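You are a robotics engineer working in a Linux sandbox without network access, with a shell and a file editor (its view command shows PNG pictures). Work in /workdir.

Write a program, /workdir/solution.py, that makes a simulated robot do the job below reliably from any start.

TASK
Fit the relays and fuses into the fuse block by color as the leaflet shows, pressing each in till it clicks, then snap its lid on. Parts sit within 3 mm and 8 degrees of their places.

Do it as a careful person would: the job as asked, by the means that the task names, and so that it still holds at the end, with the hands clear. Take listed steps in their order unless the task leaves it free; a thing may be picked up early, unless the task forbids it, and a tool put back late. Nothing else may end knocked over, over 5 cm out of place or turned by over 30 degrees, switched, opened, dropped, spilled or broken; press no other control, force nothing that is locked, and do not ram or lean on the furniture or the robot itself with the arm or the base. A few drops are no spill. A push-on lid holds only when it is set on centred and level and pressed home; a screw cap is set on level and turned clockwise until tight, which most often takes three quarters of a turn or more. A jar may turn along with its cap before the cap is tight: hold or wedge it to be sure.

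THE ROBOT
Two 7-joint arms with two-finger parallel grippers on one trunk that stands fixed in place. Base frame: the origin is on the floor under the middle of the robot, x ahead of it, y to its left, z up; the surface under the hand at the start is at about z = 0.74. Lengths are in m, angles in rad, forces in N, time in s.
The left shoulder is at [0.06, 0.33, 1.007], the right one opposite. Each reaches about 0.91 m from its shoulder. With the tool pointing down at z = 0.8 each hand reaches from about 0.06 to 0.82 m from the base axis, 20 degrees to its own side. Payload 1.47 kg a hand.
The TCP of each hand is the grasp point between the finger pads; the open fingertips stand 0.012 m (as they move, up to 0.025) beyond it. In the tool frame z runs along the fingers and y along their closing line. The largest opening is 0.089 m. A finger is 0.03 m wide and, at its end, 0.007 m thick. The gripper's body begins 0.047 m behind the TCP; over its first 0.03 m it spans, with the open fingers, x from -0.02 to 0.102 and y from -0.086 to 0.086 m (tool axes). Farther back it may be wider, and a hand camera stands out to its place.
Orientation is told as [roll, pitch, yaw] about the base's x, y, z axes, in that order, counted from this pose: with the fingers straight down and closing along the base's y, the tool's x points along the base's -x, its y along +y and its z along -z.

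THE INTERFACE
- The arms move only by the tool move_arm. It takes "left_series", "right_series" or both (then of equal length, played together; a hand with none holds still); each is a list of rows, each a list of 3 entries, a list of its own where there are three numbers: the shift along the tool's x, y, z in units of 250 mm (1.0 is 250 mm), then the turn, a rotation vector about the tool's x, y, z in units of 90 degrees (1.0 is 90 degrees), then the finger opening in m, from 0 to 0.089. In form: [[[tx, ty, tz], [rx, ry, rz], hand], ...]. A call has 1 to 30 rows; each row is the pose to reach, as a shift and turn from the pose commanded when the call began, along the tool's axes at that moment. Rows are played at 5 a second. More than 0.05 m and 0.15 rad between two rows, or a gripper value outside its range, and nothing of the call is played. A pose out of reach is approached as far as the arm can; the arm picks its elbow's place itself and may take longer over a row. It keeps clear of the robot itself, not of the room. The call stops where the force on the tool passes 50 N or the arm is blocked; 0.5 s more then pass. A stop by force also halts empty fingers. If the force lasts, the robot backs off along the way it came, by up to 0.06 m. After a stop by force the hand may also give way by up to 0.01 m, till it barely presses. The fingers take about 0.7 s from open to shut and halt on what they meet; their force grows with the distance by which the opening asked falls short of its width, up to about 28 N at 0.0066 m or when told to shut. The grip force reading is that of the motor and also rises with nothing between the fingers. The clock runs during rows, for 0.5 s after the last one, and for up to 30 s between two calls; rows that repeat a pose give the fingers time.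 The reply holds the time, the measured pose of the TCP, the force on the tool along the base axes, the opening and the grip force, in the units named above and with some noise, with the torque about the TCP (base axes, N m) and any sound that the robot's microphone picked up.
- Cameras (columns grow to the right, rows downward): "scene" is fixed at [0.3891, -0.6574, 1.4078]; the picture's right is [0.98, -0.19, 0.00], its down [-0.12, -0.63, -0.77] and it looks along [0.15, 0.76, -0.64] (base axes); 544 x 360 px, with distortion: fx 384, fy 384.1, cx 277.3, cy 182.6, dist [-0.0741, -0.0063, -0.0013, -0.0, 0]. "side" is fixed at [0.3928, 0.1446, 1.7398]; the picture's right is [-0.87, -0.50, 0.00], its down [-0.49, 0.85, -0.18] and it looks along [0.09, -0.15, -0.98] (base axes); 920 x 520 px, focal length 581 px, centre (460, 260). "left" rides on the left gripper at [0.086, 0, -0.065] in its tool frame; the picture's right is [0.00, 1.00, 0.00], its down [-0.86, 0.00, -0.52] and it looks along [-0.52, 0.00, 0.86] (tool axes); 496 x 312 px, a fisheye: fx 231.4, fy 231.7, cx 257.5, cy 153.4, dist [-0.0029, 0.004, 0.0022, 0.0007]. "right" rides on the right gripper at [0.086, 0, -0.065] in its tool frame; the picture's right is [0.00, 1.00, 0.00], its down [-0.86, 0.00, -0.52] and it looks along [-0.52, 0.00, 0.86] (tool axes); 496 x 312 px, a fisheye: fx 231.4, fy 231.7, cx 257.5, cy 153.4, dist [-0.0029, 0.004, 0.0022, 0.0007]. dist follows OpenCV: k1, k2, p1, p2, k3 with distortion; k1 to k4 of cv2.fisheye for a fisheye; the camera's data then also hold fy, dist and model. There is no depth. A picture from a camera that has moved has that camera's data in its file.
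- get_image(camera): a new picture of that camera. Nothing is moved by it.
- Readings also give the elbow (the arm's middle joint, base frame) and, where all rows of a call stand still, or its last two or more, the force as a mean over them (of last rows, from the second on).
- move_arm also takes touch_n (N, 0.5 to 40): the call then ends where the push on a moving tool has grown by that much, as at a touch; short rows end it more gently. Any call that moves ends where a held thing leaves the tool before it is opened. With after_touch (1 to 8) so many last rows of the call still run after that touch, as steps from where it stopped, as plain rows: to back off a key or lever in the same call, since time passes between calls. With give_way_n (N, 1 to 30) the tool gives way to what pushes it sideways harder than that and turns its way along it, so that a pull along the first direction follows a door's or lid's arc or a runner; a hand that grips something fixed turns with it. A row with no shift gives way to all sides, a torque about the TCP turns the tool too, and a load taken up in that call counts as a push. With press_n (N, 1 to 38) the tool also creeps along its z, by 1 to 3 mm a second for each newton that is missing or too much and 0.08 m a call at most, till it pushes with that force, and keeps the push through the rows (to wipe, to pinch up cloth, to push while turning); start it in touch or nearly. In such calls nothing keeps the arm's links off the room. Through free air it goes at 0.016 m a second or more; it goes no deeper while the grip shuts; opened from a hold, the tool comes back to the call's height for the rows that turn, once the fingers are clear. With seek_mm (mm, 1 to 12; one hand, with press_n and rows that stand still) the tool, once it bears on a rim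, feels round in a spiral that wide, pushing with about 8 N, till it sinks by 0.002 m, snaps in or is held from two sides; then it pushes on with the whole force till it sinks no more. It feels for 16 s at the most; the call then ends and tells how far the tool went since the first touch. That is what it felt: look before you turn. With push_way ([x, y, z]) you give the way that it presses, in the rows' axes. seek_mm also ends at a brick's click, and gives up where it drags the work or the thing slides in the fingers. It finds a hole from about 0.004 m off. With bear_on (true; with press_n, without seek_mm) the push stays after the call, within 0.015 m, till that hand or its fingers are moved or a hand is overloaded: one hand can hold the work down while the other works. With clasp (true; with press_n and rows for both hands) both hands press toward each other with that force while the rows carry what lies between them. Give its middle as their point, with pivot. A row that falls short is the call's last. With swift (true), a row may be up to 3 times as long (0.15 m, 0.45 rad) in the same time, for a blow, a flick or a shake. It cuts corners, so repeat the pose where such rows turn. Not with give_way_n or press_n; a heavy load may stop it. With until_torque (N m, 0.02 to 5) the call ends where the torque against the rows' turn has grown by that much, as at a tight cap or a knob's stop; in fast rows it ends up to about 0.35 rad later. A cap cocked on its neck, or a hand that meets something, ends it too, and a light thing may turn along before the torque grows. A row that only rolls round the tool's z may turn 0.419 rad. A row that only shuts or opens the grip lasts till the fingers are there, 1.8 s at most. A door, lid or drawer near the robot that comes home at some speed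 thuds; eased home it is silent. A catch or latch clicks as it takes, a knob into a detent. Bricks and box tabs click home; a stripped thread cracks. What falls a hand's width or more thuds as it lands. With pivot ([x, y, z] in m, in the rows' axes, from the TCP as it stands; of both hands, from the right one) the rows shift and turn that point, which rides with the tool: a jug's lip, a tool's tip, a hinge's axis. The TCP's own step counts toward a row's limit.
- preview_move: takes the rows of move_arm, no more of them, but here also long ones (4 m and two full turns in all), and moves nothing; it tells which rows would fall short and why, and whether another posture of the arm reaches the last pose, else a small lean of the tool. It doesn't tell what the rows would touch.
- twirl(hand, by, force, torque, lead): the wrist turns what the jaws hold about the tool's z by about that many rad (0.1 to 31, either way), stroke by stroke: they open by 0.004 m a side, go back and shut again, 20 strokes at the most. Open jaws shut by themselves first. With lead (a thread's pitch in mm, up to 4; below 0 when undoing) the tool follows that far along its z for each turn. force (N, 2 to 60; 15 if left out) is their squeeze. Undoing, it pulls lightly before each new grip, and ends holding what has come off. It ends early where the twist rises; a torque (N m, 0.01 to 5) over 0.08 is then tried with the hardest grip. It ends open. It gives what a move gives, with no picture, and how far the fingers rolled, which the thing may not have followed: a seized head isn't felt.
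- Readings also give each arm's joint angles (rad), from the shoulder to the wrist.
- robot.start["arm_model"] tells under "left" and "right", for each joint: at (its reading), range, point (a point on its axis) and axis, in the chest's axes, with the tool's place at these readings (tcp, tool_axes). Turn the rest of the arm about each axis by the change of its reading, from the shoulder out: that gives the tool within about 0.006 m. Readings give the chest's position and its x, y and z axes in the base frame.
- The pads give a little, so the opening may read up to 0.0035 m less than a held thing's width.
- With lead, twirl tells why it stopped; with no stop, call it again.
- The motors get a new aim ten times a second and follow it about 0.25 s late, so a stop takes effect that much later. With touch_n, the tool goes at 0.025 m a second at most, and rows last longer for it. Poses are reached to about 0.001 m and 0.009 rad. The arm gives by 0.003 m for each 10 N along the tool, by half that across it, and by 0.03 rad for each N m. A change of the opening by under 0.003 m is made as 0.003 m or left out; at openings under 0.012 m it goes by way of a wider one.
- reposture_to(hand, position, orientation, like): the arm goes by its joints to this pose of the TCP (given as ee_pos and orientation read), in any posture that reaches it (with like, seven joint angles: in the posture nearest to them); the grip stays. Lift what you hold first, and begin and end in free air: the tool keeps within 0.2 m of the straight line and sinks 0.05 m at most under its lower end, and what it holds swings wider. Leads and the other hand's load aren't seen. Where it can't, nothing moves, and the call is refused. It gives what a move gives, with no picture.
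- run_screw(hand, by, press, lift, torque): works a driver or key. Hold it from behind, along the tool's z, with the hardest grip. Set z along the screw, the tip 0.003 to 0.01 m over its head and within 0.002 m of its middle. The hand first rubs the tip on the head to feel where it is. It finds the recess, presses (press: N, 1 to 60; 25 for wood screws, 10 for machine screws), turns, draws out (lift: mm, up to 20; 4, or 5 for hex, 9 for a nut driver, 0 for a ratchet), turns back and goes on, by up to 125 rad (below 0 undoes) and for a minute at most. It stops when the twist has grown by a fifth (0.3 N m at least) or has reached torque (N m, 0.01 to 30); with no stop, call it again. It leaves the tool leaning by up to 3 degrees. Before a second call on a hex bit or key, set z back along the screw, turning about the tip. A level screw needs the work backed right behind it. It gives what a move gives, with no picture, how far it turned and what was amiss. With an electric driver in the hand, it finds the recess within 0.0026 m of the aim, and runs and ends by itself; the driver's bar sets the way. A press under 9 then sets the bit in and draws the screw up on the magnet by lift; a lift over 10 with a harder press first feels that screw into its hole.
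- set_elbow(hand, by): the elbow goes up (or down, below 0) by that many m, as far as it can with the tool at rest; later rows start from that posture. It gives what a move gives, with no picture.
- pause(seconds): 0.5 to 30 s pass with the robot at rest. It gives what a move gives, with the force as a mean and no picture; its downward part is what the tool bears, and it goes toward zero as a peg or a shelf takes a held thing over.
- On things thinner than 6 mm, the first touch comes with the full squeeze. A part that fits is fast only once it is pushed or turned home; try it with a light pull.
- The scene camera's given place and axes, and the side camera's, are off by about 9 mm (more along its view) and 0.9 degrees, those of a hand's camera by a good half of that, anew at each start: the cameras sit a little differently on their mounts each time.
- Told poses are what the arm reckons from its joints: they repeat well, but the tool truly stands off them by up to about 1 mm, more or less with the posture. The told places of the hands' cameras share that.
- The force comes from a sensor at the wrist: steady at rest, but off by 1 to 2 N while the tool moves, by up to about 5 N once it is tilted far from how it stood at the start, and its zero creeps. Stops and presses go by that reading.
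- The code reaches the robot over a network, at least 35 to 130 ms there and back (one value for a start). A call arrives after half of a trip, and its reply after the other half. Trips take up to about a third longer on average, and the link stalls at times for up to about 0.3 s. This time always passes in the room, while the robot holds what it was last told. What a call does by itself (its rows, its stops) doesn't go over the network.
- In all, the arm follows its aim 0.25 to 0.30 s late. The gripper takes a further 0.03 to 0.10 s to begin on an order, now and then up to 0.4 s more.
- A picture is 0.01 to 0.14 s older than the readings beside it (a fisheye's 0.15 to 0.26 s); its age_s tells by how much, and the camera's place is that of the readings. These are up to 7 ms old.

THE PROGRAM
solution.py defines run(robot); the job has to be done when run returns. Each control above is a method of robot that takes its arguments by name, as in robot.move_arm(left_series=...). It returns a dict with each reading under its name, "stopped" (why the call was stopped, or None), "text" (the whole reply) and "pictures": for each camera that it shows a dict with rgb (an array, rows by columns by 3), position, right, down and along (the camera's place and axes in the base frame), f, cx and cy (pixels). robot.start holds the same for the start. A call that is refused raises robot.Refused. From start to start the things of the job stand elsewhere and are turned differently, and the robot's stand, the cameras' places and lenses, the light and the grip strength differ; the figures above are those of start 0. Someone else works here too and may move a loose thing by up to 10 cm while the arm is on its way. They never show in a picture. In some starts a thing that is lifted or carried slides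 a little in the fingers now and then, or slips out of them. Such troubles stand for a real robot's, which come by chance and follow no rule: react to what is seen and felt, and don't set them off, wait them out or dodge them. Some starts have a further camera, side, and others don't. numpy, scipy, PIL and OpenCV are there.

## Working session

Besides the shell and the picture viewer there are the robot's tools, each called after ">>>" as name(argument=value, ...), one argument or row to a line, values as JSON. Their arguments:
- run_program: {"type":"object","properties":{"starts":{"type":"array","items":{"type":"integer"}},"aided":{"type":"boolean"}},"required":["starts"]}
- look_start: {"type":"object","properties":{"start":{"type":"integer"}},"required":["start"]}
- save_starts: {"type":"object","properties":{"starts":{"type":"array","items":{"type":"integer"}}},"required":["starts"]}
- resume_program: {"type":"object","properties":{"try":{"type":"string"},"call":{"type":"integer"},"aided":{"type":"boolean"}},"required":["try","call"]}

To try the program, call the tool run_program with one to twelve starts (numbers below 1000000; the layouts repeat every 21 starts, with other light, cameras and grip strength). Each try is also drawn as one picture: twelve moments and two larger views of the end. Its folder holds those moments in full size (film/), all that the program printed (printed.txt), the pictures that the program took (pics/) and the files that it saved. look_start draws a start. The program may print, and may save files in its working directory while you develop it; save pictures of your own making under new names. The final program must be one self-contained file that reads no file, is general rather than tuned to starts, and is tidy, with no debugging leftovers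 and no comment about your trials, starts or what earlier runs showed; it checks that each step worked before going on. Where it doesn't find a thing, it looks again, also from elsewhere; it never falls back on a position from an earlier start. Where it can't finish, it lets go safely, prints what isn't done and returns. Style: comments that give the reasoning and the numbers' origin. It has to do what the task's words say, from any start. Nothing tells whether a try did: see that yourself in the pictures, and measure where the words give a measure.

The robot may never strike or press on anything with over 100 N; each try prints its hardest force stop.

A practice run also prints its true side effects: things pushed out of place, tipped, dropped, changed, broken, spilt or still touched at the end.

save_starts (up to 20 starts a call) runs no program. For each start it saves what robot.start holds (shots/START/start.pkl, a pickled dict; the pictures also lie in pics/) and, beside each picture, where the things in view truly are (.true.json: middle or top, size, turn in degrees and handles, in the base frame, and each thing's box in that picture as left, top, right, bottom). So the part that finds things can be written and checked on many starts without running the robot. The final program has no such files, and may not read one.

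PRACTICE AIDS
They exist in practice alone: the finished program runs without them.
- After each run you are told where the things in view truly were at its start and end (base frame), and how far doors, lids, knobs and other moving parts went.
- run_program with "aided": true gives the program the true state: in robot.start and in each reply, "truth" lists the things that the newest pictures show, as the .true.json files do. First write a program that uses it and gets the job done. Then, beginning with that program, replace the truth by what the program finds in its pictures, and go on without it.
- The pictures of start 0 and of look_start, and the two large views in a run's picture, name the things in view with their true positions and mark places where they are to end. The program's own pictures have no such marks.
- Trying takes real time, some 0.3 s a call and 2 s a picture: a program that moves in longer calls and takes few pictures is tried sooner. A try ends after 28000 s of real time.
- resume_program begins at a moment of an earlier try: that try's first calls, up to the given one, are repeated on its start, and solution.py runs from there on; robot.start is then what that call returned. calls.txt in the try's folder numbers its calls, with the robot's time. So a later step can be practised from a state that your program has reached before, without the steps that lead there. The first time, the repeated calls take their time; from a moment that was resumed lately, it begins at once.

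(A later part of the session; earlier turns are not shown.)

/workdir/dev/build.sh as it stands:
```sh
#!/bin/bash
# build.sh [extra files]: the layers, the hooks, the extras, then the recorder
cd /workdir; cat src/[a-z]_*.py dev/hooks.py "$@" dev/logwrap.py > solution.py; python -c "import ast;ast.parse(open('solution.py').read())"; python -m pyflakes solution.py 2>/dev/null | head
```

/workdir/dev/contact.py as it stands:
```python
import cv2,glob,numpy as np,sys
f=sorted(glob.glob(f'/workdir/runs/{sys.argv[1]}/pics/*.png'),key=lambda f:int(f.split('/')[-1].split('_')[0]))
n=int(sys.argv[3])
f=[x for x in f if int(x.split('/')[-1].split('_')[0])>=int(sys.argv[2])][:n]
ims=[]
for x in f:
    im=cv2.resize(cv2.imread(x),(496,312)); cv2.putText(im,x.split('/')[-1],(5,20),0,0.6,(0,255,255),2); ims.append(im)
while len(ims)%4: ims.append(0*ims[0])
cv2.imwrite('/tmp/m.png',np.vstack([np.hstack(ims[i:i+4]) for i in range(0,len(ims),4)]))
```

View /tmp/m.png

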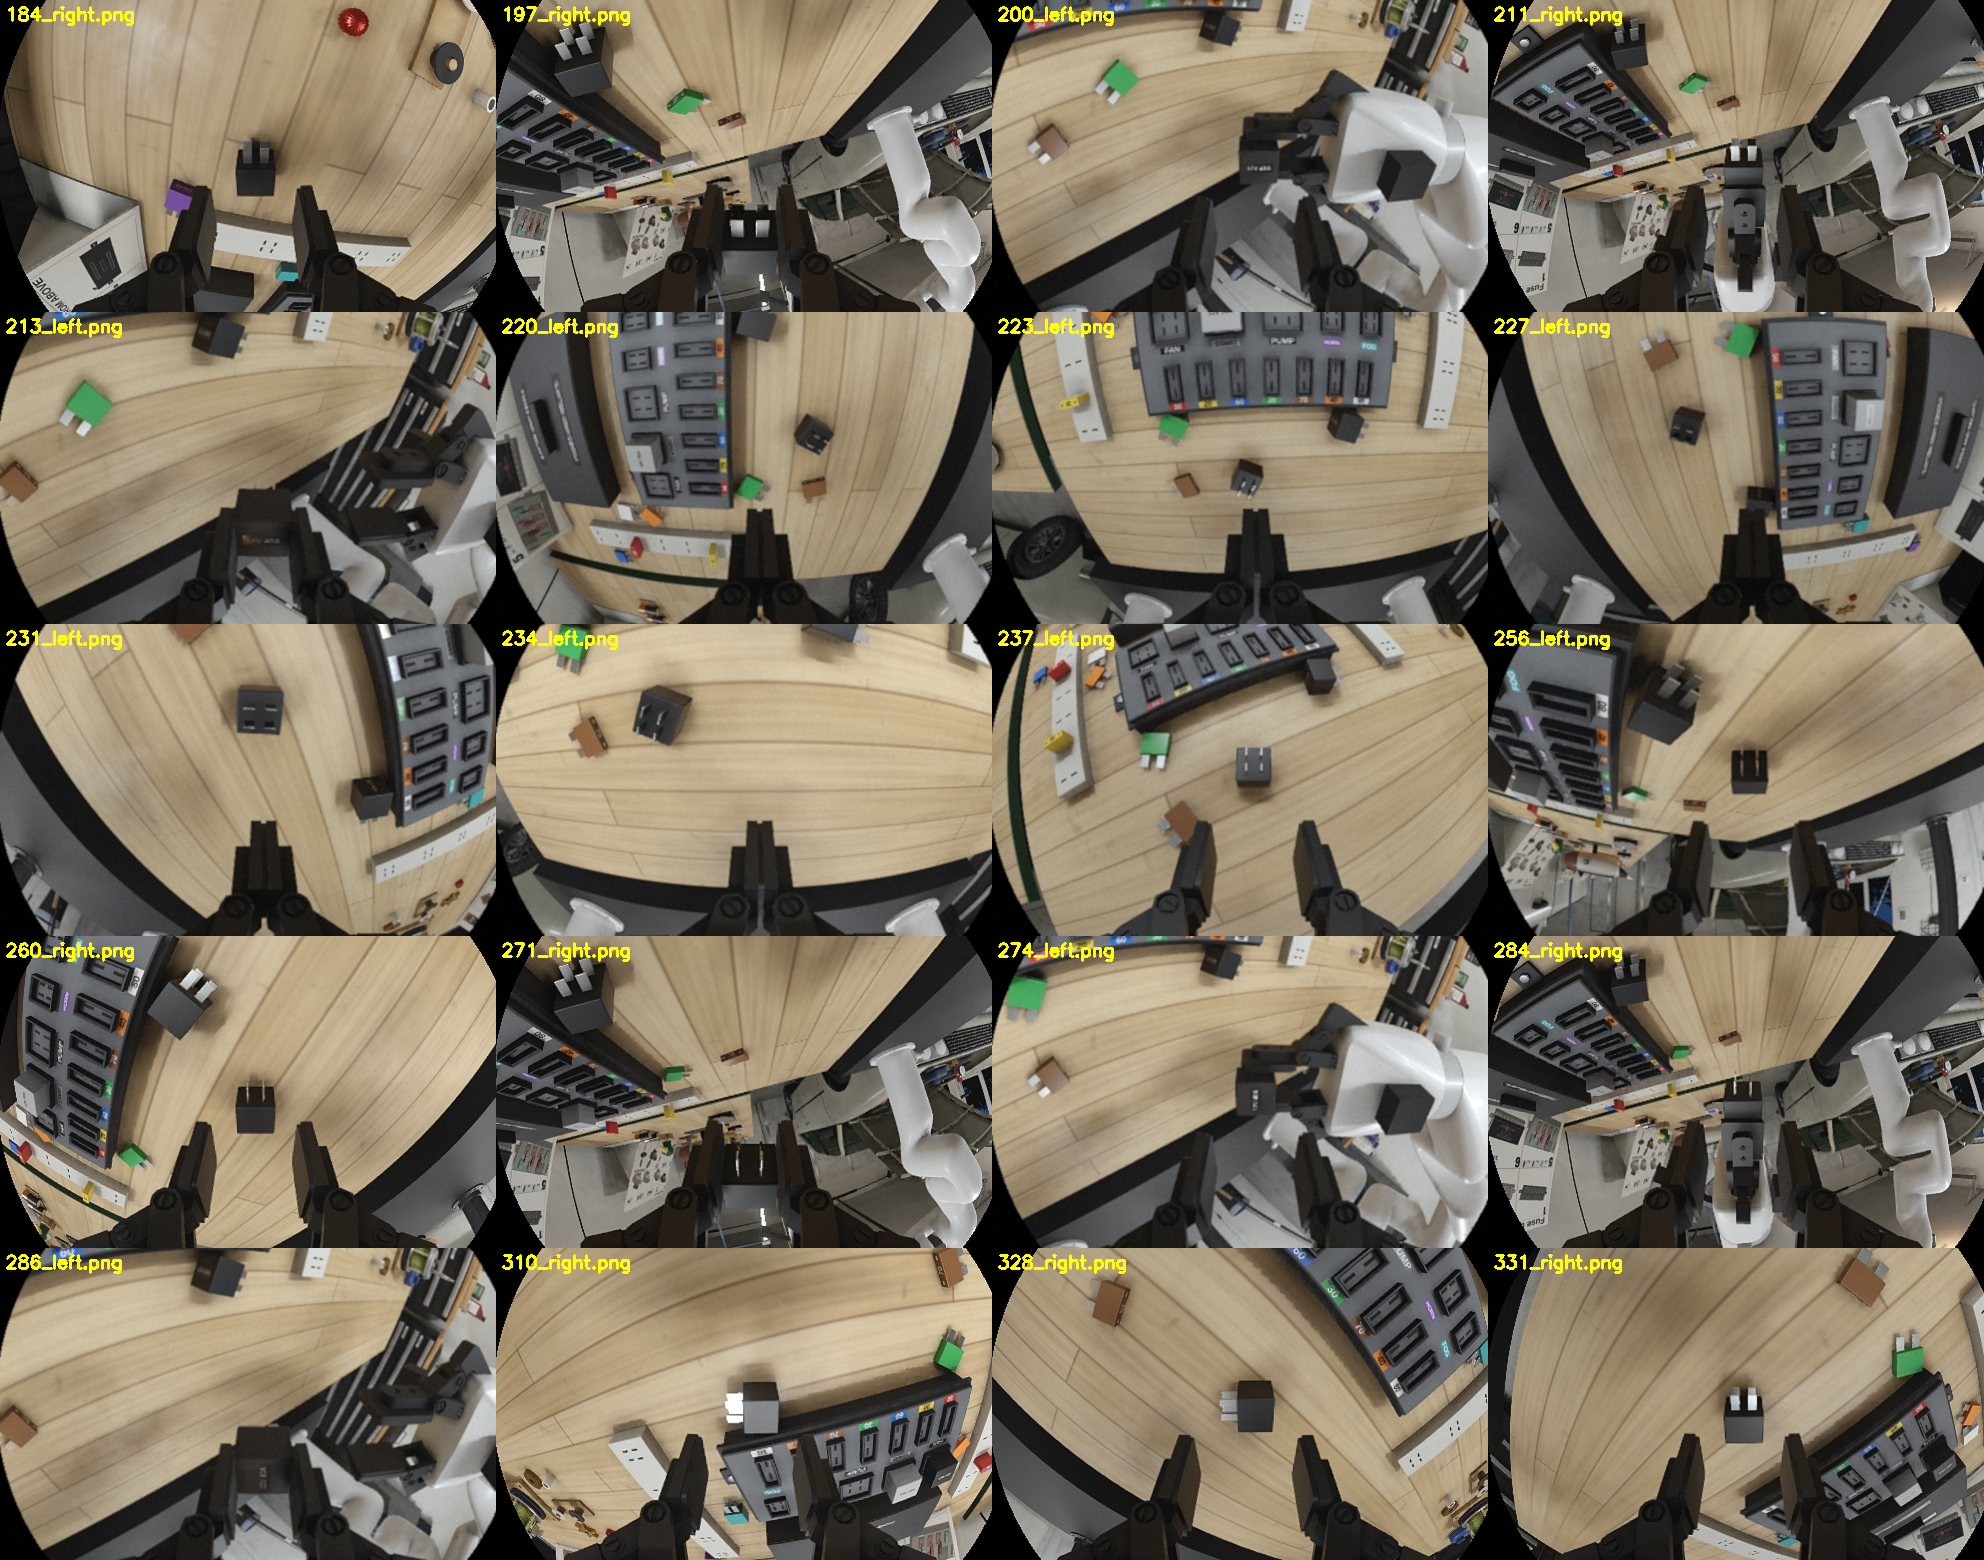

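```bash
cd /workdir && cat src/f_fitting.py; sed -n 30,225p src/g_search.py
```

```text
# ---------------------------------------------------------------- telling things by colour and outline

STUFFS = {"wood": WOOD, "paper": (186, 186, 185), "dark": (40, 40, 43), "metal": (150, 150, 147),
          **{kind: colour for kind, (_, colour) in KINDS.items()}}
# Colour space: log brightness, red against green and yellow against blue, all relative to the wood.
CELL_LOW, CELL_SIZE, CELLS = np.array([-2.2, -1.3, -1.4]), np.array([0.08, 0.03, 0.04]), (39, 87, 63)


def wood_colour(pixels):
    """The median colour of wood. Its red is the first to be overexposed and its blue the last."""
    brightest = pixels.max(1)
    sound = pixels[brightest <= max(250, np.percentile(brightest, 10))] + 1
    return np.median(sound / sound[:, 2:], 0) * np.median(pixels[:, 2])


def colour_cell(rgb):
    r, g, b = np.moveaxis(np.log((rgb + 8) / (WOOD + 8)), -1, 0)
    index = (np.stack([(r + g + b) / 3, r - g, (r + g) / 2 - b], -1) - CELL_LOW) / CELL_SIZE
    return np.ravel_multi_index(tuple(np.moveaxis(index.astype(int), -1, 0)), CELLS, mode="clip")


@functools.lru_cache(None)
def colour_density(stuff, wood, shade):
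    """How often a stuff shows each colour, from a simple model of the light.

    A face is either lit from above, with some glare off the lamps, or shaded and tinted by the wood.
    shade is the share of the latter. wood is how the camera sees the wood, which tells where it overexposes.
    """
    if stuff == "room":     # beyond the table any dull colour may show
        return sum(colour_density(name, wood, shade) for name in ("wood", "paper", "dark", "metal", "brown", "white"))
    if stuff == "print":
        return sum(colour_density(name, wood, shade) for name in STUFFS)
    rng, n = np.random.default_rng(0), 60000

    def scatter(median, spread):
        return median * np.exp(rng.normal(0, spread, (n, 1)))

    shaded = rng.random((n, 1)) < (0.12 if stuff == "wood" else shade)
    tint = (WOOD / WOOD.mean()) ** (2.2 * rng.random((n, 1)) * (0.3 if stuff == "wood" else 1))
    light = np.where(shaded, scatter(0.35, 0.7) * tint, scatter(0.95, 0.8 if stuff == "metal" else 0.3))
    glare = np.where(shaded, scatter(0.002, 1.0), scatter(0.012, 1.0 if stuff == "wood" else 1.7))
    rgb = 255 * ((np.array(STUFFS[stuff]) / 255) ** 2.2 * light + glare) ** (1 / 2.2)
    if stuff != "wood":     # cameras differ in saturation, which also shifts the wood that all is measured by
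        grey = rgb.mean(1, keepdims=True)
        rgb = grey * (rgb / grey) ** scatter(1, 0.12) * (WOOD / WOOD.mean()) ** rng.normal(0, 0.15, (n, 1))
    rgb = np.minimum(rgb, 255 * WOOD / wood * scatter(1, 0.05))
    counts = np.bincount(colour_cell(rgb), minlength=np.prod(CELLS)).reshape(CELLS) / n
    return (0.95 * gaussian_filter(counts, 0.7) + 0.05 * gaussian_filter(counts, 2.5)).ravel().astype(np.float32)


def bench_colour(views, block):
    """How the wood looks to one camera, whatever its cast: from the mostly bare table in front of the block."""
    patch = moved(block, -BLOCK_HEIGHT * EZ), np.arange(-200, -80, 4) * MM, np.arange(-120, 120, 4) * MM
    return wood_colour(np.vstack([view.rectified(view.rgb, *patch)[view.rectified(view.free(), *patch) > 0.99]
                                  for view in views]))


class Sight:
    """A view read against the things known to stand in it: pairs of box and stuff."""

    def __init__(self, view, known):
        self.view, self.known, self.pose = view, known, view.pose
        known = known + [(b, "dark") for b in placed(view.tool, hand_boxes(view.gap)[:7])]
        depth, which = first_hit(self.pose[:3, 3], view.eye.rays[::2, ::2] @ self.pose[:3, :3].T,
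                                 [b for b, _ in known])
        stuff = np.array([name for _, name in known] + ["room"])[which]
        self.depth = (view.full_size(np.minimum(depth, 9)) * view.eye.lit).astype(np.float32)
        # The wood is the measure of this picture's light. Grey things, 0.3 less warm, are left out.
        smooth = blurred(view.rgb, 0.7)
        table = smooth[::2, ::2][(stuff == "wood") & (depth < 0.6)]
        light = np.log((table + 1) / view.eye.wood)
        table = table[(np.abs(light[:, 0] - light[:, 2]) < 0.2) & (light[:, 1] > -0.8)]
        self.gain = (WOOD / (wood_colour(table) if len(table) > 1000 else view.eye.wood)).astype(np.float32)
        self.cell = colour_cell(smooth * self.gain).astype(np.int32)
        self.expected = sum(view.full_size(blurred((stuff == name).astype(np.float32), 1.0)) * self.density(name)
                            for name in set(stuff.ravel()))

    def locate(self, points):
        """The pixels of points, and what the view of each is worth: most if near and steep, 0 if hidden."""
        at, rays = self.view.project(points), self.pose[:3, 3] - points
        distance = np.linalg.norm(rays, axis=-1)
        clear = lookup(self.depth, at) > distance - 4 * MM
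        return at, clear * np.maximum(rays[..., 2], 0) / distance * (0.25 / np.maximum(distance, 0.1)) ** 2

    def density(self, stuff, shade=0.3):
        return colour_density(stuff, tuple(self.view.eye.wood), shade)[self.cell] + 2e-7

    def likeness(self, stuff):
        """From 1 where a pixel can only be this stuff to -1 where it can't be; 0 if it may be either."""
        own = self.density(stuff)
        ratio = own / (self.expected + 0.02 * np.maximum(self.density("print") - own, 0) + 2e-6)
        return np.tanh(np.log(ratio) / 2.5).astype(np.float32)

    @functools.lru_cache(60)    # what the fit of one part needs; all maps of all sights would take 200 MB
    def map(self, stuff, blur):
        return self.edges(blur) if stuff == "edges" else blurred(self.likeness(stuff), blur)

    def edges(self, blur):
        """The gradient's strength and way (as a doubled angle), over brightness and colour."""
        r, g, b = np.moveaxis(blurred(self.view.rgb, blur) * self.gain, -1, 0)
        down, across = np.gradient(np.dstack([(r + g + b) / 3, 1.2 * (r - g), 1.2 * ((r + g) / 2 - b)]), axis=(0, 1))
        field = np.dstack([(across ** 2 - down ** 2).sum(-1), (2 * across * down).sum(-1)])
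        return (field * blur / np.sqrt(np.linalg.norm(field, axis=-1, keepdims=True) * blur + 1e-6)).astype(np.float32)


class Outline:
    """Sample points on the faces and edges of a box, and of further boxes or thin plates on it."""

    def __init__(self, body, extras=(), extra_stuff=None, samples=4):
        self.body, self.extra_stuff = body, extra_stuff
        faces, edges = [], []
        for extra, (B, half) in [(False, body)] + [(True, b) for b in extras]:
            centre, n = B[:3, 3], 2 if extra else samples
            spots, axes = (2 * np.arange(n) + 1) / n - 1, np.diag(half)
            for k, (i, j) in enumerate(((1, 2), (0, 2), (0, 1))):
                if min(half[i], half[j]) > MM:
                    faces += [(centre + s * axes[k] + u * axes[i] + v * axes[j],
                               s * np.eye(3)[k] * 4 * half[i] * half[j] / n ** 2, extra)
                              for s in (-1, 1) for u in spots for v in spots]
                if half[k] > MM:
                    edges += [(centre + u * axes[k] + s * axes[i] + t * axes[j], np.eye(3)[k] * 2 * half[k] / n,
                               s * np.eye(3)[i], t * np.eye(3)[j], extra)
                              for s in (-1, 1) for t in (-1, 1) for u in spots]
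        self.points, self.areas, self.extra = [np.array(c, np.float32) for c in zip(*faces)]
        self.rims, self.lengths, self.side_a, self.side_b, self.extra_rim = [
            np.array(c, np.float32) for c in zip(*edges)]
        self.area = np.linalg.norm(self.areas[self.extra == 0], axis=1).sum() / 4    # mean silhouette
        self.length = 4 * np.sqrt(self.area)

    def evidence(self, sight, stuff, poses, blur):
        """For each pose: how well a thing of this stuff there explains the picture (about 1 if it is there).

        Faces count by their colour, edges by the gradient across them, and the silhouette also by
        the step in colour from inside to outside. What is hidden counts for nothing.
        """
        in_camera = (inv(sight.pose) @ poses).astype(np.float32)
        eye = inv(in_camera)[:, None, :3, 3]
        centre, half = self.body[0][:3, 3].astype(np.float32), self.body[1].astype(np.float32)

        def pixels(points):
            return sight.view.eye.project(apply(in_camera, points)).astype(np.float32)

        def visible(points, at, extra):
            rays = eye - points
            clear = lookup(sight.depth, at) > np.linalg.norm(rays, axis=-1) - 2 * MM
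            d = rays[:, extra > 0] + 1e-9
            mid, span = (centre - points[extra > 0]) / d, (half - 0.1 * MM) / np.abs(d)
            near, far = (mid - span).max(-1), (mid + span).min(-1)
            clear[:, extra > 0] &= (near > far) | (far < 0)
            return clear, unit(rays)

        def likeness(at, extra):
            value = lookup(sight.map(stuff, blur), at)
            value[:, extra > 0] = lookup(sight.map(self.extra_stuff or stuff, blur), at[:, extra > 0])
            return value

        at = pixels(self.points)
        clear, rays = visible(self.points, at, self.extra)
        region = (clear * np.maximum((rays * self.areas).sum(-1), 0) * likeness(at, self.extra)).sum(1)

        rays = unit(eye - self.rims)
        across = np.cross(self.lengths, rays)
        length = np.linalg.norm(across, axis=-1)
        step = 1.5 * blur * np.linalg.norm(eye, axis=-1) / sight.view.eye.focal[0]
        out = unit(across) * (np.sign((across * (self.side_a + self.side_b)).sum(-1)) * step)[..., None]
        inner, outer = pixels(self.rims - out), pixels(self.rims + out)
        at, (u, v) = (inner + outer) / 2, np.moveaxis(unit(outer - inner), -1, 0)
        field = lookup(sight.map("edges", blur), at)
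        sharp = np.log1p(np.maximum(field[..., 0] * (u * u - v * v) + field[..., 1] * 2 * u * v, 0) / 3) - 0.5
        a, b = (rays * self.side_a).sum(-1), (rays * self.side_b).sum(-1)
        silhouette, crease = a * b < 0, np.clip(np.minimum(a, b) / 0.25, 0, 1) * (self.extra_rim == 0)
        contrast = (likeness(inner, self.extra_rim) - likeness(outer, self.extra_rim)) / 2
        rim = (visible(self.rims, at, self.extra_rim)[0] * length
               * (silhouette * (0.7 * sharp + contrast) + 0.5 * crease * sharp)).sum(1)
        return 0.4 * region / self.area + 0.3 * rim / self.length

    def score(self, sights, stuff, poses, blur):
        """The mean evidence of the sights; the poses are taken in batches to spare memory."""
        return np.concatenate([np.mean([self.evidence(sight, stuff, poses[k:k + 200], blur) for sight in sights], 0)
                               for k in range(0, len(poses), 200)])

    def refine(self, sights, stuff, T, axes, spread, blur, tie=0.0, rounds=8):
        """Climbs to the best pose near T by ever smaller random steps. Returns (score, pose).

        spread gives the size of the first steps along and about the given axes; 0 holds one fixed.
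        tie is what a step of that size costs; it keeps what the pictures don't show from drifting.
        """
        rng = np.random.default_rng(0)
        frame = pose(apply(T, self.body[0][None, :3, 3])[0], axes)
        mean, size = np.zeros(6), np.array(spread, float)

        def rate(steps):
            poses = stepped(frame, steps) @ inv(frame) @ T
            cost = tie * ((steps / np.maximum(spread, 1e-9)) ** 2).sum(1)
            return self.score(sights, stuff, poses, blur) - cost, poses

        for _ in range(rounds):
            steps = mean + size * np.vstack([np.zeros(6), rng.normal(size=(16 * np.count_nonzero(spread), 6))])
            best = steps[np.argsort(-rate(steps)[0])[:len(steps) // 7]]
            mean, size = best.mean(0), 0.35 * size + 0.6 * best.std(0) + 0.3 * np.abs(best.mean(0) - mean)
        score, poses = rate(mean[None])
        return score[0], poses[0]


OUTLINES = {shape: Outline(shape.body, shape.blades, "metal") for shape in (FUSE, BIG_RELAY, SMALL_RELAY)}
OUTLINES[LID] = Outline(LID_BODY, [LID_HANDLE], samples=10)
STRIP_OUTLINE, LEAFLET_OUTLINE = Outline(STRIP_BOX, samples=10), Outline(LEAFLET_FACE, samples=16)


def clearest(sights, point, count):
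    worth = np.array([sight.locate(point[None])[1][0] for sight in sights])
    return [sights[k] for k in np.argsort(-worth)[:count] if worth[k] > 0]


def plan(sights, stuffs, points):
    """For each stuff, its mean likeness at the points over all sights that show them."""
    total, weight = np.zeros((len(stuffs),) + points.shape[:-1], np.float32), np.float32(0.05)
    for sight in sights:
        at, worth = sight.locate(points)
        for layer, stuff in zip(total, stuffs):
            layer += worth * lookup(sight.likeness(stuff), at)
        weight = weight + worth.astype(np.float32)
    return total / weight


def search_box(sights, stuff, outline, grid):
    """The best place and turn for a large box on the table. Returns (score, pose)."""
    half = outline.body[1]
    seen = plan(sights, [stuff], grid + 2 * half[2] * EZ)[0]
    n = int(np.hypot(*half[:2]) / CELL) + 6
    offsets = np.stack(np.meshgrid(*[np.arange(-n, n + 1) * CELL] * 2, indexing="ij"), -1)
    best = (-np.inf, None)
    for angle in np.radians(np.arange(0, 180, 3)):
        outside = (np.abs(offsets @ yawed(angle)[:2, :2]) - half[:2]).max(-1)
        top, around = outside < 0, (outside > 0) & (outside < 4 * CELL)
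        match = cv2.filter2D(seen, -1, top / top.sum() - around / around.sum(), borderType=cv2.BORDER_REPLICATE)
        if match.max() > best[0]:
            best = (match.max(), pose(grid[np.unravel_index(match.argmax(), match.shape)], yawed(angle)))
    # Glare on its top, or a neighbour of its colour, draws that match aside.
    sights = clearest(sights, best[1][:3, 3] + 2 * half[2] * EZ, 8)
    return max((refine_box(sights, stuff, outline, best[1] @ pose(aside * EX)) for aside in (0, -0.014, 0.014)),
               key=lambda fit: fit[0])


def refine_box(sights, stuff, outline, T):
    if not sights:
        return 0.0, T
    for blur, spread in ((2.5, 4 * MM), (1.0, 1 * MM)):
        score, T = outline.refine(sights, stuff, T, np.eye(3), [spread, spread, 0, 0, 0, 8 * spread], blur, spread)
    return score, T


def search_fallen_lid(sights, near, across):
    """A lid that has fallen may lie on other things or lean on them, within so far across from
    the pose near on the table. Returns (score, pose)."""
    outline, rng, fits = OUTLINES[LID], np.random.default_rng(0), [(0.0, near)]
    sights = clearest(sights, near[:3, 3] + 0.08 * EZ, 4)
    steps = rng.uniform(-1, 1, (2400, 6)) * (across, 0.04, 0.02, 0.1, 0.45, 0.15) + (0, 0, 0.025, 0, 0, 0)
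    poses = stepped(near @ LID_BODY[0], steps) @ inv(LID_BODY[0])
    if sights:
        scores = outline.score(sights, "dark", poses, 4.0)
        for T in poses[np.argsort(-scores)[:5]]:
            for blur, size in ((4.0, 10 * MM), (2.0, 3 * MM), (1.0, 1 * MM)):
                score, T = outline.refine(sights, "dark", T, near[:3, :3], size * np.array([1, 1, 1, 6, 10, 6]), blur)
            fits.append((score, T))
    return max(fits, key=lambda fit: fit[0])


def search_leaflet(sights, grid):
    """It stands somewhere behind the block and faces the robot. Returns (score, pose)."""
    feet = grid[len(grid) // 2::5, ::5].reshape(-1, 3)
    sights = sorted(sights, key=lambda sight: -sight.pose[0, 2] - sight.pose[0, 3])[:8]
    poses = pose(feet, LEAFLET_LEAN)
    T = poses[LEAFLET_OUTLINE.score(sights, "paper", poses, 5.0).argmax()]
    for blur, spread in ((5.0, 10 * MM), (2.5, 3 * MM)):
        score, T = LEAFLET_OUTLINE.refine(sights, "paper", T, np.eye(3), [spread, spread, 0, 0, 0, 3 * spread], blur)
    return score, T


def resting(shape, point, supports):
    """The poses in which a part may rest about a point, and how unusual each is."""
    stances = [(FLAT, shape.size[1] / 2, 0), (ON_EDGE, shape.size[0] / 2, 0.05),
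               (UPRIGHT, shape.size[2] / 2 + BLADE, 0.08), (HEAD_DOWN, shape.size[2] / 2, 0.08)]
    spots = np.array([(x, y, 0) for x in (-6, -2, 2, 6) for y in (-6, -2, 2, 6)]) * MM
    poses, odd = [], []
    for k, b in enumerate(grown([b for b, _ in supports], np.array([6, 6, 0]) * MM)):
        drop = first_hit(point + EZ, -EZ[None], [b])[0][0]
        for R, rise, rare in stances if np.isfinite(drop) else ():
            for angle in np.radians(np.arange(0, 180 if R[2, 2] ** 2 > 0.5 else 360, 15)):
                poses.append(pose(point + spots + (1 - drop + rise) * EZ, yawed(angle) @ R) @ inv(shape.body[0]))
                odd += [rare + (0.05 if k else 0)] * len(spots)
    return np.reshape(poses, (-1, 4, 4)), np.array(odd)


def in_slot(sights, kind, strip, near=None):
    """The best fit for a part that stands across a strip with its blades in a slot.

    This is a narrow guess, and a pale part earns little by its colour on the white strip:
    its score is raised by 0.35, which puts an empty strip at about 0.2.
    """
    (B, half), outline = strip, OUTLINES[KINDS[kind][0]]
    poses = B @ pose(np.arange(-0.125, 0.126, 0.002)[:, None] * EX + half[2] * EZ, yawed(np.pi / 2))
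    if near is not None:
        poses = poses[np.linalg.norm(poses[:, :2, 3] - near[:2], axis=1) < 0.02]
    if not len(poses):
        return Part(kind, B, -1.0)
    worth = np.array([sight.locate(poses[:, :3, 3] + 0.03 * EZ)[1] for sight in sights])
    worth *= worth > 0.2
    scores = sum(w * outline.evidence(sight, kind, poses, 1.0) for sight, w in zip(sights, worth) if w.any())
    scores = (scores - 0.1) / (worth.sum(0) + 0.1)
    T = poses[scores.argmax()]
    T = outline.refine(clearest(sights, T[:3, 3] + 0.03 * EZ, 6) or sights, kind, T, np.eye(3),
                       [0.5 * MM, 0.5 * MM, 0, 0, 0, 0.02], 1.0, rounds=4)[1]
    return Part(kind, T, scores.max() + 0.35, slotted=True)


def fit_part(sights, kind, point, supports):
    """The part of this kind that best explains the sights near the point."""
    shape = KINDS[kind][0]
    outline, best = OUTLINES[shape], Part(kind, pose(point), -1.0)
    poses, odd = resting(shape, point, supports)
    if not len(poses):
        return best
    scores = outline.score(sights[:4], kind, poses, 2.5) - odd
    for _ in range(4):
        k = scores.argmax()
        score, T = outline.refine(sights, kind, poses[k], np.eye(3), [2 * MM, 2 * MM, 0, 0, 0, 0.1], 1.0, rounds=5)
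        if score - odd[k] > best.score:
            best = Part(kind, T, score - odd[k])
        alike = np.linalg.norm(poses[:, :3, :3] - poses[k, :3, :3], axis=1).max(1) < 0.6
        scores[alike & (np.abs(poses[:, 2, 3] - poses[k, 2, 3]) < 1 * MM)] = -np.inf
    slots = [in_slot(sights, kind, b, point) for b, stuff in supports if stuff == "paper"]
    return max([leaning(sights, best, [b for b, _ in sights[0].known[1:]])] + slots, key=lambda part: part.score)


def leaning(sights, part, props):
    """A part may lean on one of the props: all six freedoms, if that is clearly better."""
    outline, middle, axes = OUTLINES[part.shape], part.shape.body[0], np.eye(3)
    level, T = outline.refine(sights, part.kind, part.pose, axes, [0.5 * MM, 0.5 * MM, 0, 0, 0, 0.03], 1.0)
    flat, tries = Part(part.kind, T, min(level, part.score + 0.02)), []
    if part.score < 0.25 or gaps(part.boxes, props).min() > 4 * MM:
        return flat
    for lean in (0 * EX, 0.35 * EZ, -0.35 * EZ, 0.25 * EX, -0.25 * EX):
        start = Part(part.kind, T @ middle @ pose(R=turn(lean)) @ inv(middle), 0)
        tries.append(outline.refine(sights, part.kind, moved(start.pose, (part.bottom - start.bottom) * EZ),
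                                    axes, np.repeat([2 * MM, 0.1], 3), 1.5, rounds=5))
    score, free = outline.refine(sights, part.kind, max(tries, key=lambda t: t[0])[1], axes,
                                 np.repeat([0.8 * MM, 0.05], 3), 1.0)
    free = Part(part.kind, free, score - 0.03)
    propped = abs(free.pose[2, :3]).max() < np.cos(0.15) and gaps(free.boxes, props).min() < 2 * MM
    return free if propped and free.score > level and free.bottom > part.bottom - 8 * MM else flat


def tumbled(sights, part):
    """A part that has fallen on other things may lie any way up, even with a corner in a socket.
    So much freedom always fits a little better, for which 0.08 is taken off the score."""
    outline, rng = OUTLINES[part.shape], np.random.default_rng(0)
    poses = pose(part.centre + rng.uniform(-7, 7, (3000, 3)) * MM,
                 Rotation.from_quat(rng.normal(size=(3000, 4))).as_matrix()) @ inv(part.shape.body[0])
    fits = sorted(zip(outline.score(sights, part.kind, poses, 3.0), poses), key=lambda fit: -fit[0])
    for keep, blur, size in ((12, 2.5, 1.0), (4, 1.5, 0.5), (2, 1.0, 0.25)):
        spread = size * np.repeat([3 * MM, 0.2], 3)
        fits = sorted((outline.refine(sights, part.kind, T, np.eye(3), spread, blur, rounds=5)
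                       for _, T in fits[:keep]), key=lambda fit: -fit[0])
    return Part(part.kind, fits[0][1], fits[0][0] - 0.08)


def true_kind(sights, part):
    """Of the kinds of this shape, the one that fits its lit upper face best. In the shade orange
    passes for brown, and grey for black."""
    kinds, outline = [kind for kind in KINDS if KINDS[kind][0] is part.shape], OUTLINES[part.shape]
    upper = (outline.extra == 0) & (unit(outline.areas) @ part.pose[2, :3] > 0.6)
    fits = np.zeros(len(kinds))
    for sight in sights:
        at, worth = sight.locate(apply(part.pose, outline.points[upper]))
        fits += [lookup(np.log(sight.density(kind, 0.02) + 1e-6), at) @ (worth > 0) for kind in kinds]
    return kinds[fits.argmax()]


def search_parts(sights, kinds, grid, allowed, supports):
    """Candidates for each kind, from the strips and the peaks of its colour at five heights, best first."""
    heights, names, found = np.array([6, 15, 26, 38, 55]) * MM, sorted(set(kinds)), []
    for kind, layer in zip(names, plan(sights, names, grid + heights[:, None, None, None] * EZ)):
        found += [in_slot(sights, kind, b) for b, stuff in supports if stuff == "paper"]
        layer = gaussian_filter(layer, (0, 1.3, 1.3)) - 0.5 * np.maximum(gaussian_filter(layer, (0, 6, 6)), 0)
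        best = np.where(allowed, layer.max(0), -1)
        for tried in range(14):
            i, j = np.unravel_index(best.argmax(), best.shape)
            point = grid[i, j] + heights[layer[:, i, j].argmax()] * EZ
            near = clearest(sights, point + 0.01 * EZ, 6)
            # A very good fit ends the search at once, a fair one after six peaks.
            good = [part.centre for part in found if part.kind == kind and part.score > (0.9 if tried < 6 else 0.55)]
            if best[i, j] < 0 or (good and (kinds.count(kind) == 1 or np.ptp(good, axis=0).max() > 0.02)):
                break
            part = fit_part(near, kind, point, supports) if near else None
            if part and true_kind(near, part) == kind:
                found.append(part)
            best[np.linalg.norm(grid - grid[i, j], axis=-1) < 0.022] = -1
    return sorted(found, key=lambda part: -part.score)


def bare_wood(sights, grid):
    """Where the table top shows: in a good share of the sights, since tall things hide it in some."""
```

```bash
cd /workdir && python dev/contact.py 048_start181 335 20; sed -n 335,365p runs/048_start181/calls.txt | tr '\n' ';'; cat dev/resume.py; ls dev | tr '\n' ' '
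```

```text
335 569.6 s get_image;336 572.0 s move_arm;337 572.8 s move_arm;338 572.9 s get_image;339 577.1 s move_arm;340 577.9 s move_arm;341 577.9 s get_image;342 581.4 s move_arm;343 582.3 s set_elbow;344 583.0 s move_arm;345 583.1 s get_image;346 585.7 s move_arm;347 586.7 s set_elbow;348 587.5 s move_arm;349 587.6 s get_image;350 589.6 s move_arm;351 590.4 s move_arm;352 590.4 s get_image;353 594.0 s move_arm;354 595.0 s set_elbow;355 599.4 s move_arm;356 600.2 s move_arm;357 600.2 s get_image;358 602.8 s move_arm;359 603.6 s move_arm;360 603.7 s get_image;361 607.1 s move_arm;362 607.9 s move_arm;363 607.9 s get_image;364 611.4 s move_arm;365 612.1 s move_arm;"""resume.py RUN CALL [body file]: builds a solution that goes on from the state noted at or before CALL"""
import sys,pickle,glob,base64,zlib,os
d=glob.glob('/workdir/runs/'+sys.argv[1])[0]
N=pickle.load(open(d+'/notes.pkl','rb'))
if len(sys.argv)<3:
    print([(i,t) for i,t,_ in N]); sys.exit()
i,tag,blob=[n for n in N if n[0]<=int(sys.argv[2])][-1]; print('state of call',i,tag)
body=open(sys.argv[3]).read() if len(sys.argv)>3 else 'def go_on(job): finish(job)\n'
open('/tmp/resume.py','w').write('''
import base64 as _b, zlib as _z
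def finish(job): u=job.assemble(); job.withdraw(); print('RESULT',u)
_BLOB=%r
%s
def run(robot):
    robot.start = dict(robot.start, pictures={h: robot.get_image(camera=h)["pictures"][h] for h in HANDS})
    job = Job(robot); _restore(job, _pickle.loads(_z.decompress(_b.b64decode(_BLOB)))['state']); go_on(job)
'''%(base64.b64encode(zlib.compress(blob)).decode(),body))
os.system('/workdir/dev/build.sh /tmp/resume.py')
ba.py base.py build.sh calls.py cam.py collect.py colours.pkl contact.py data.py ed.py exp.py final.sh final_035.py final_039.py final_042.py final_044.py final_048.py frompics.py he0.pkl hooks.py lib.py logwrap.py meas.py meas2.py meas3.py montage.py pics.py prelid.py replay.py resume.py t1.py t_alley.py t_calib.py t_calib2.py t_cast.py t_close.py t_cover.py t_drops.py t_map.py t_margins.py t_omit.py t_search.py t_slide.py t_tumble.py v_measure.py 
```

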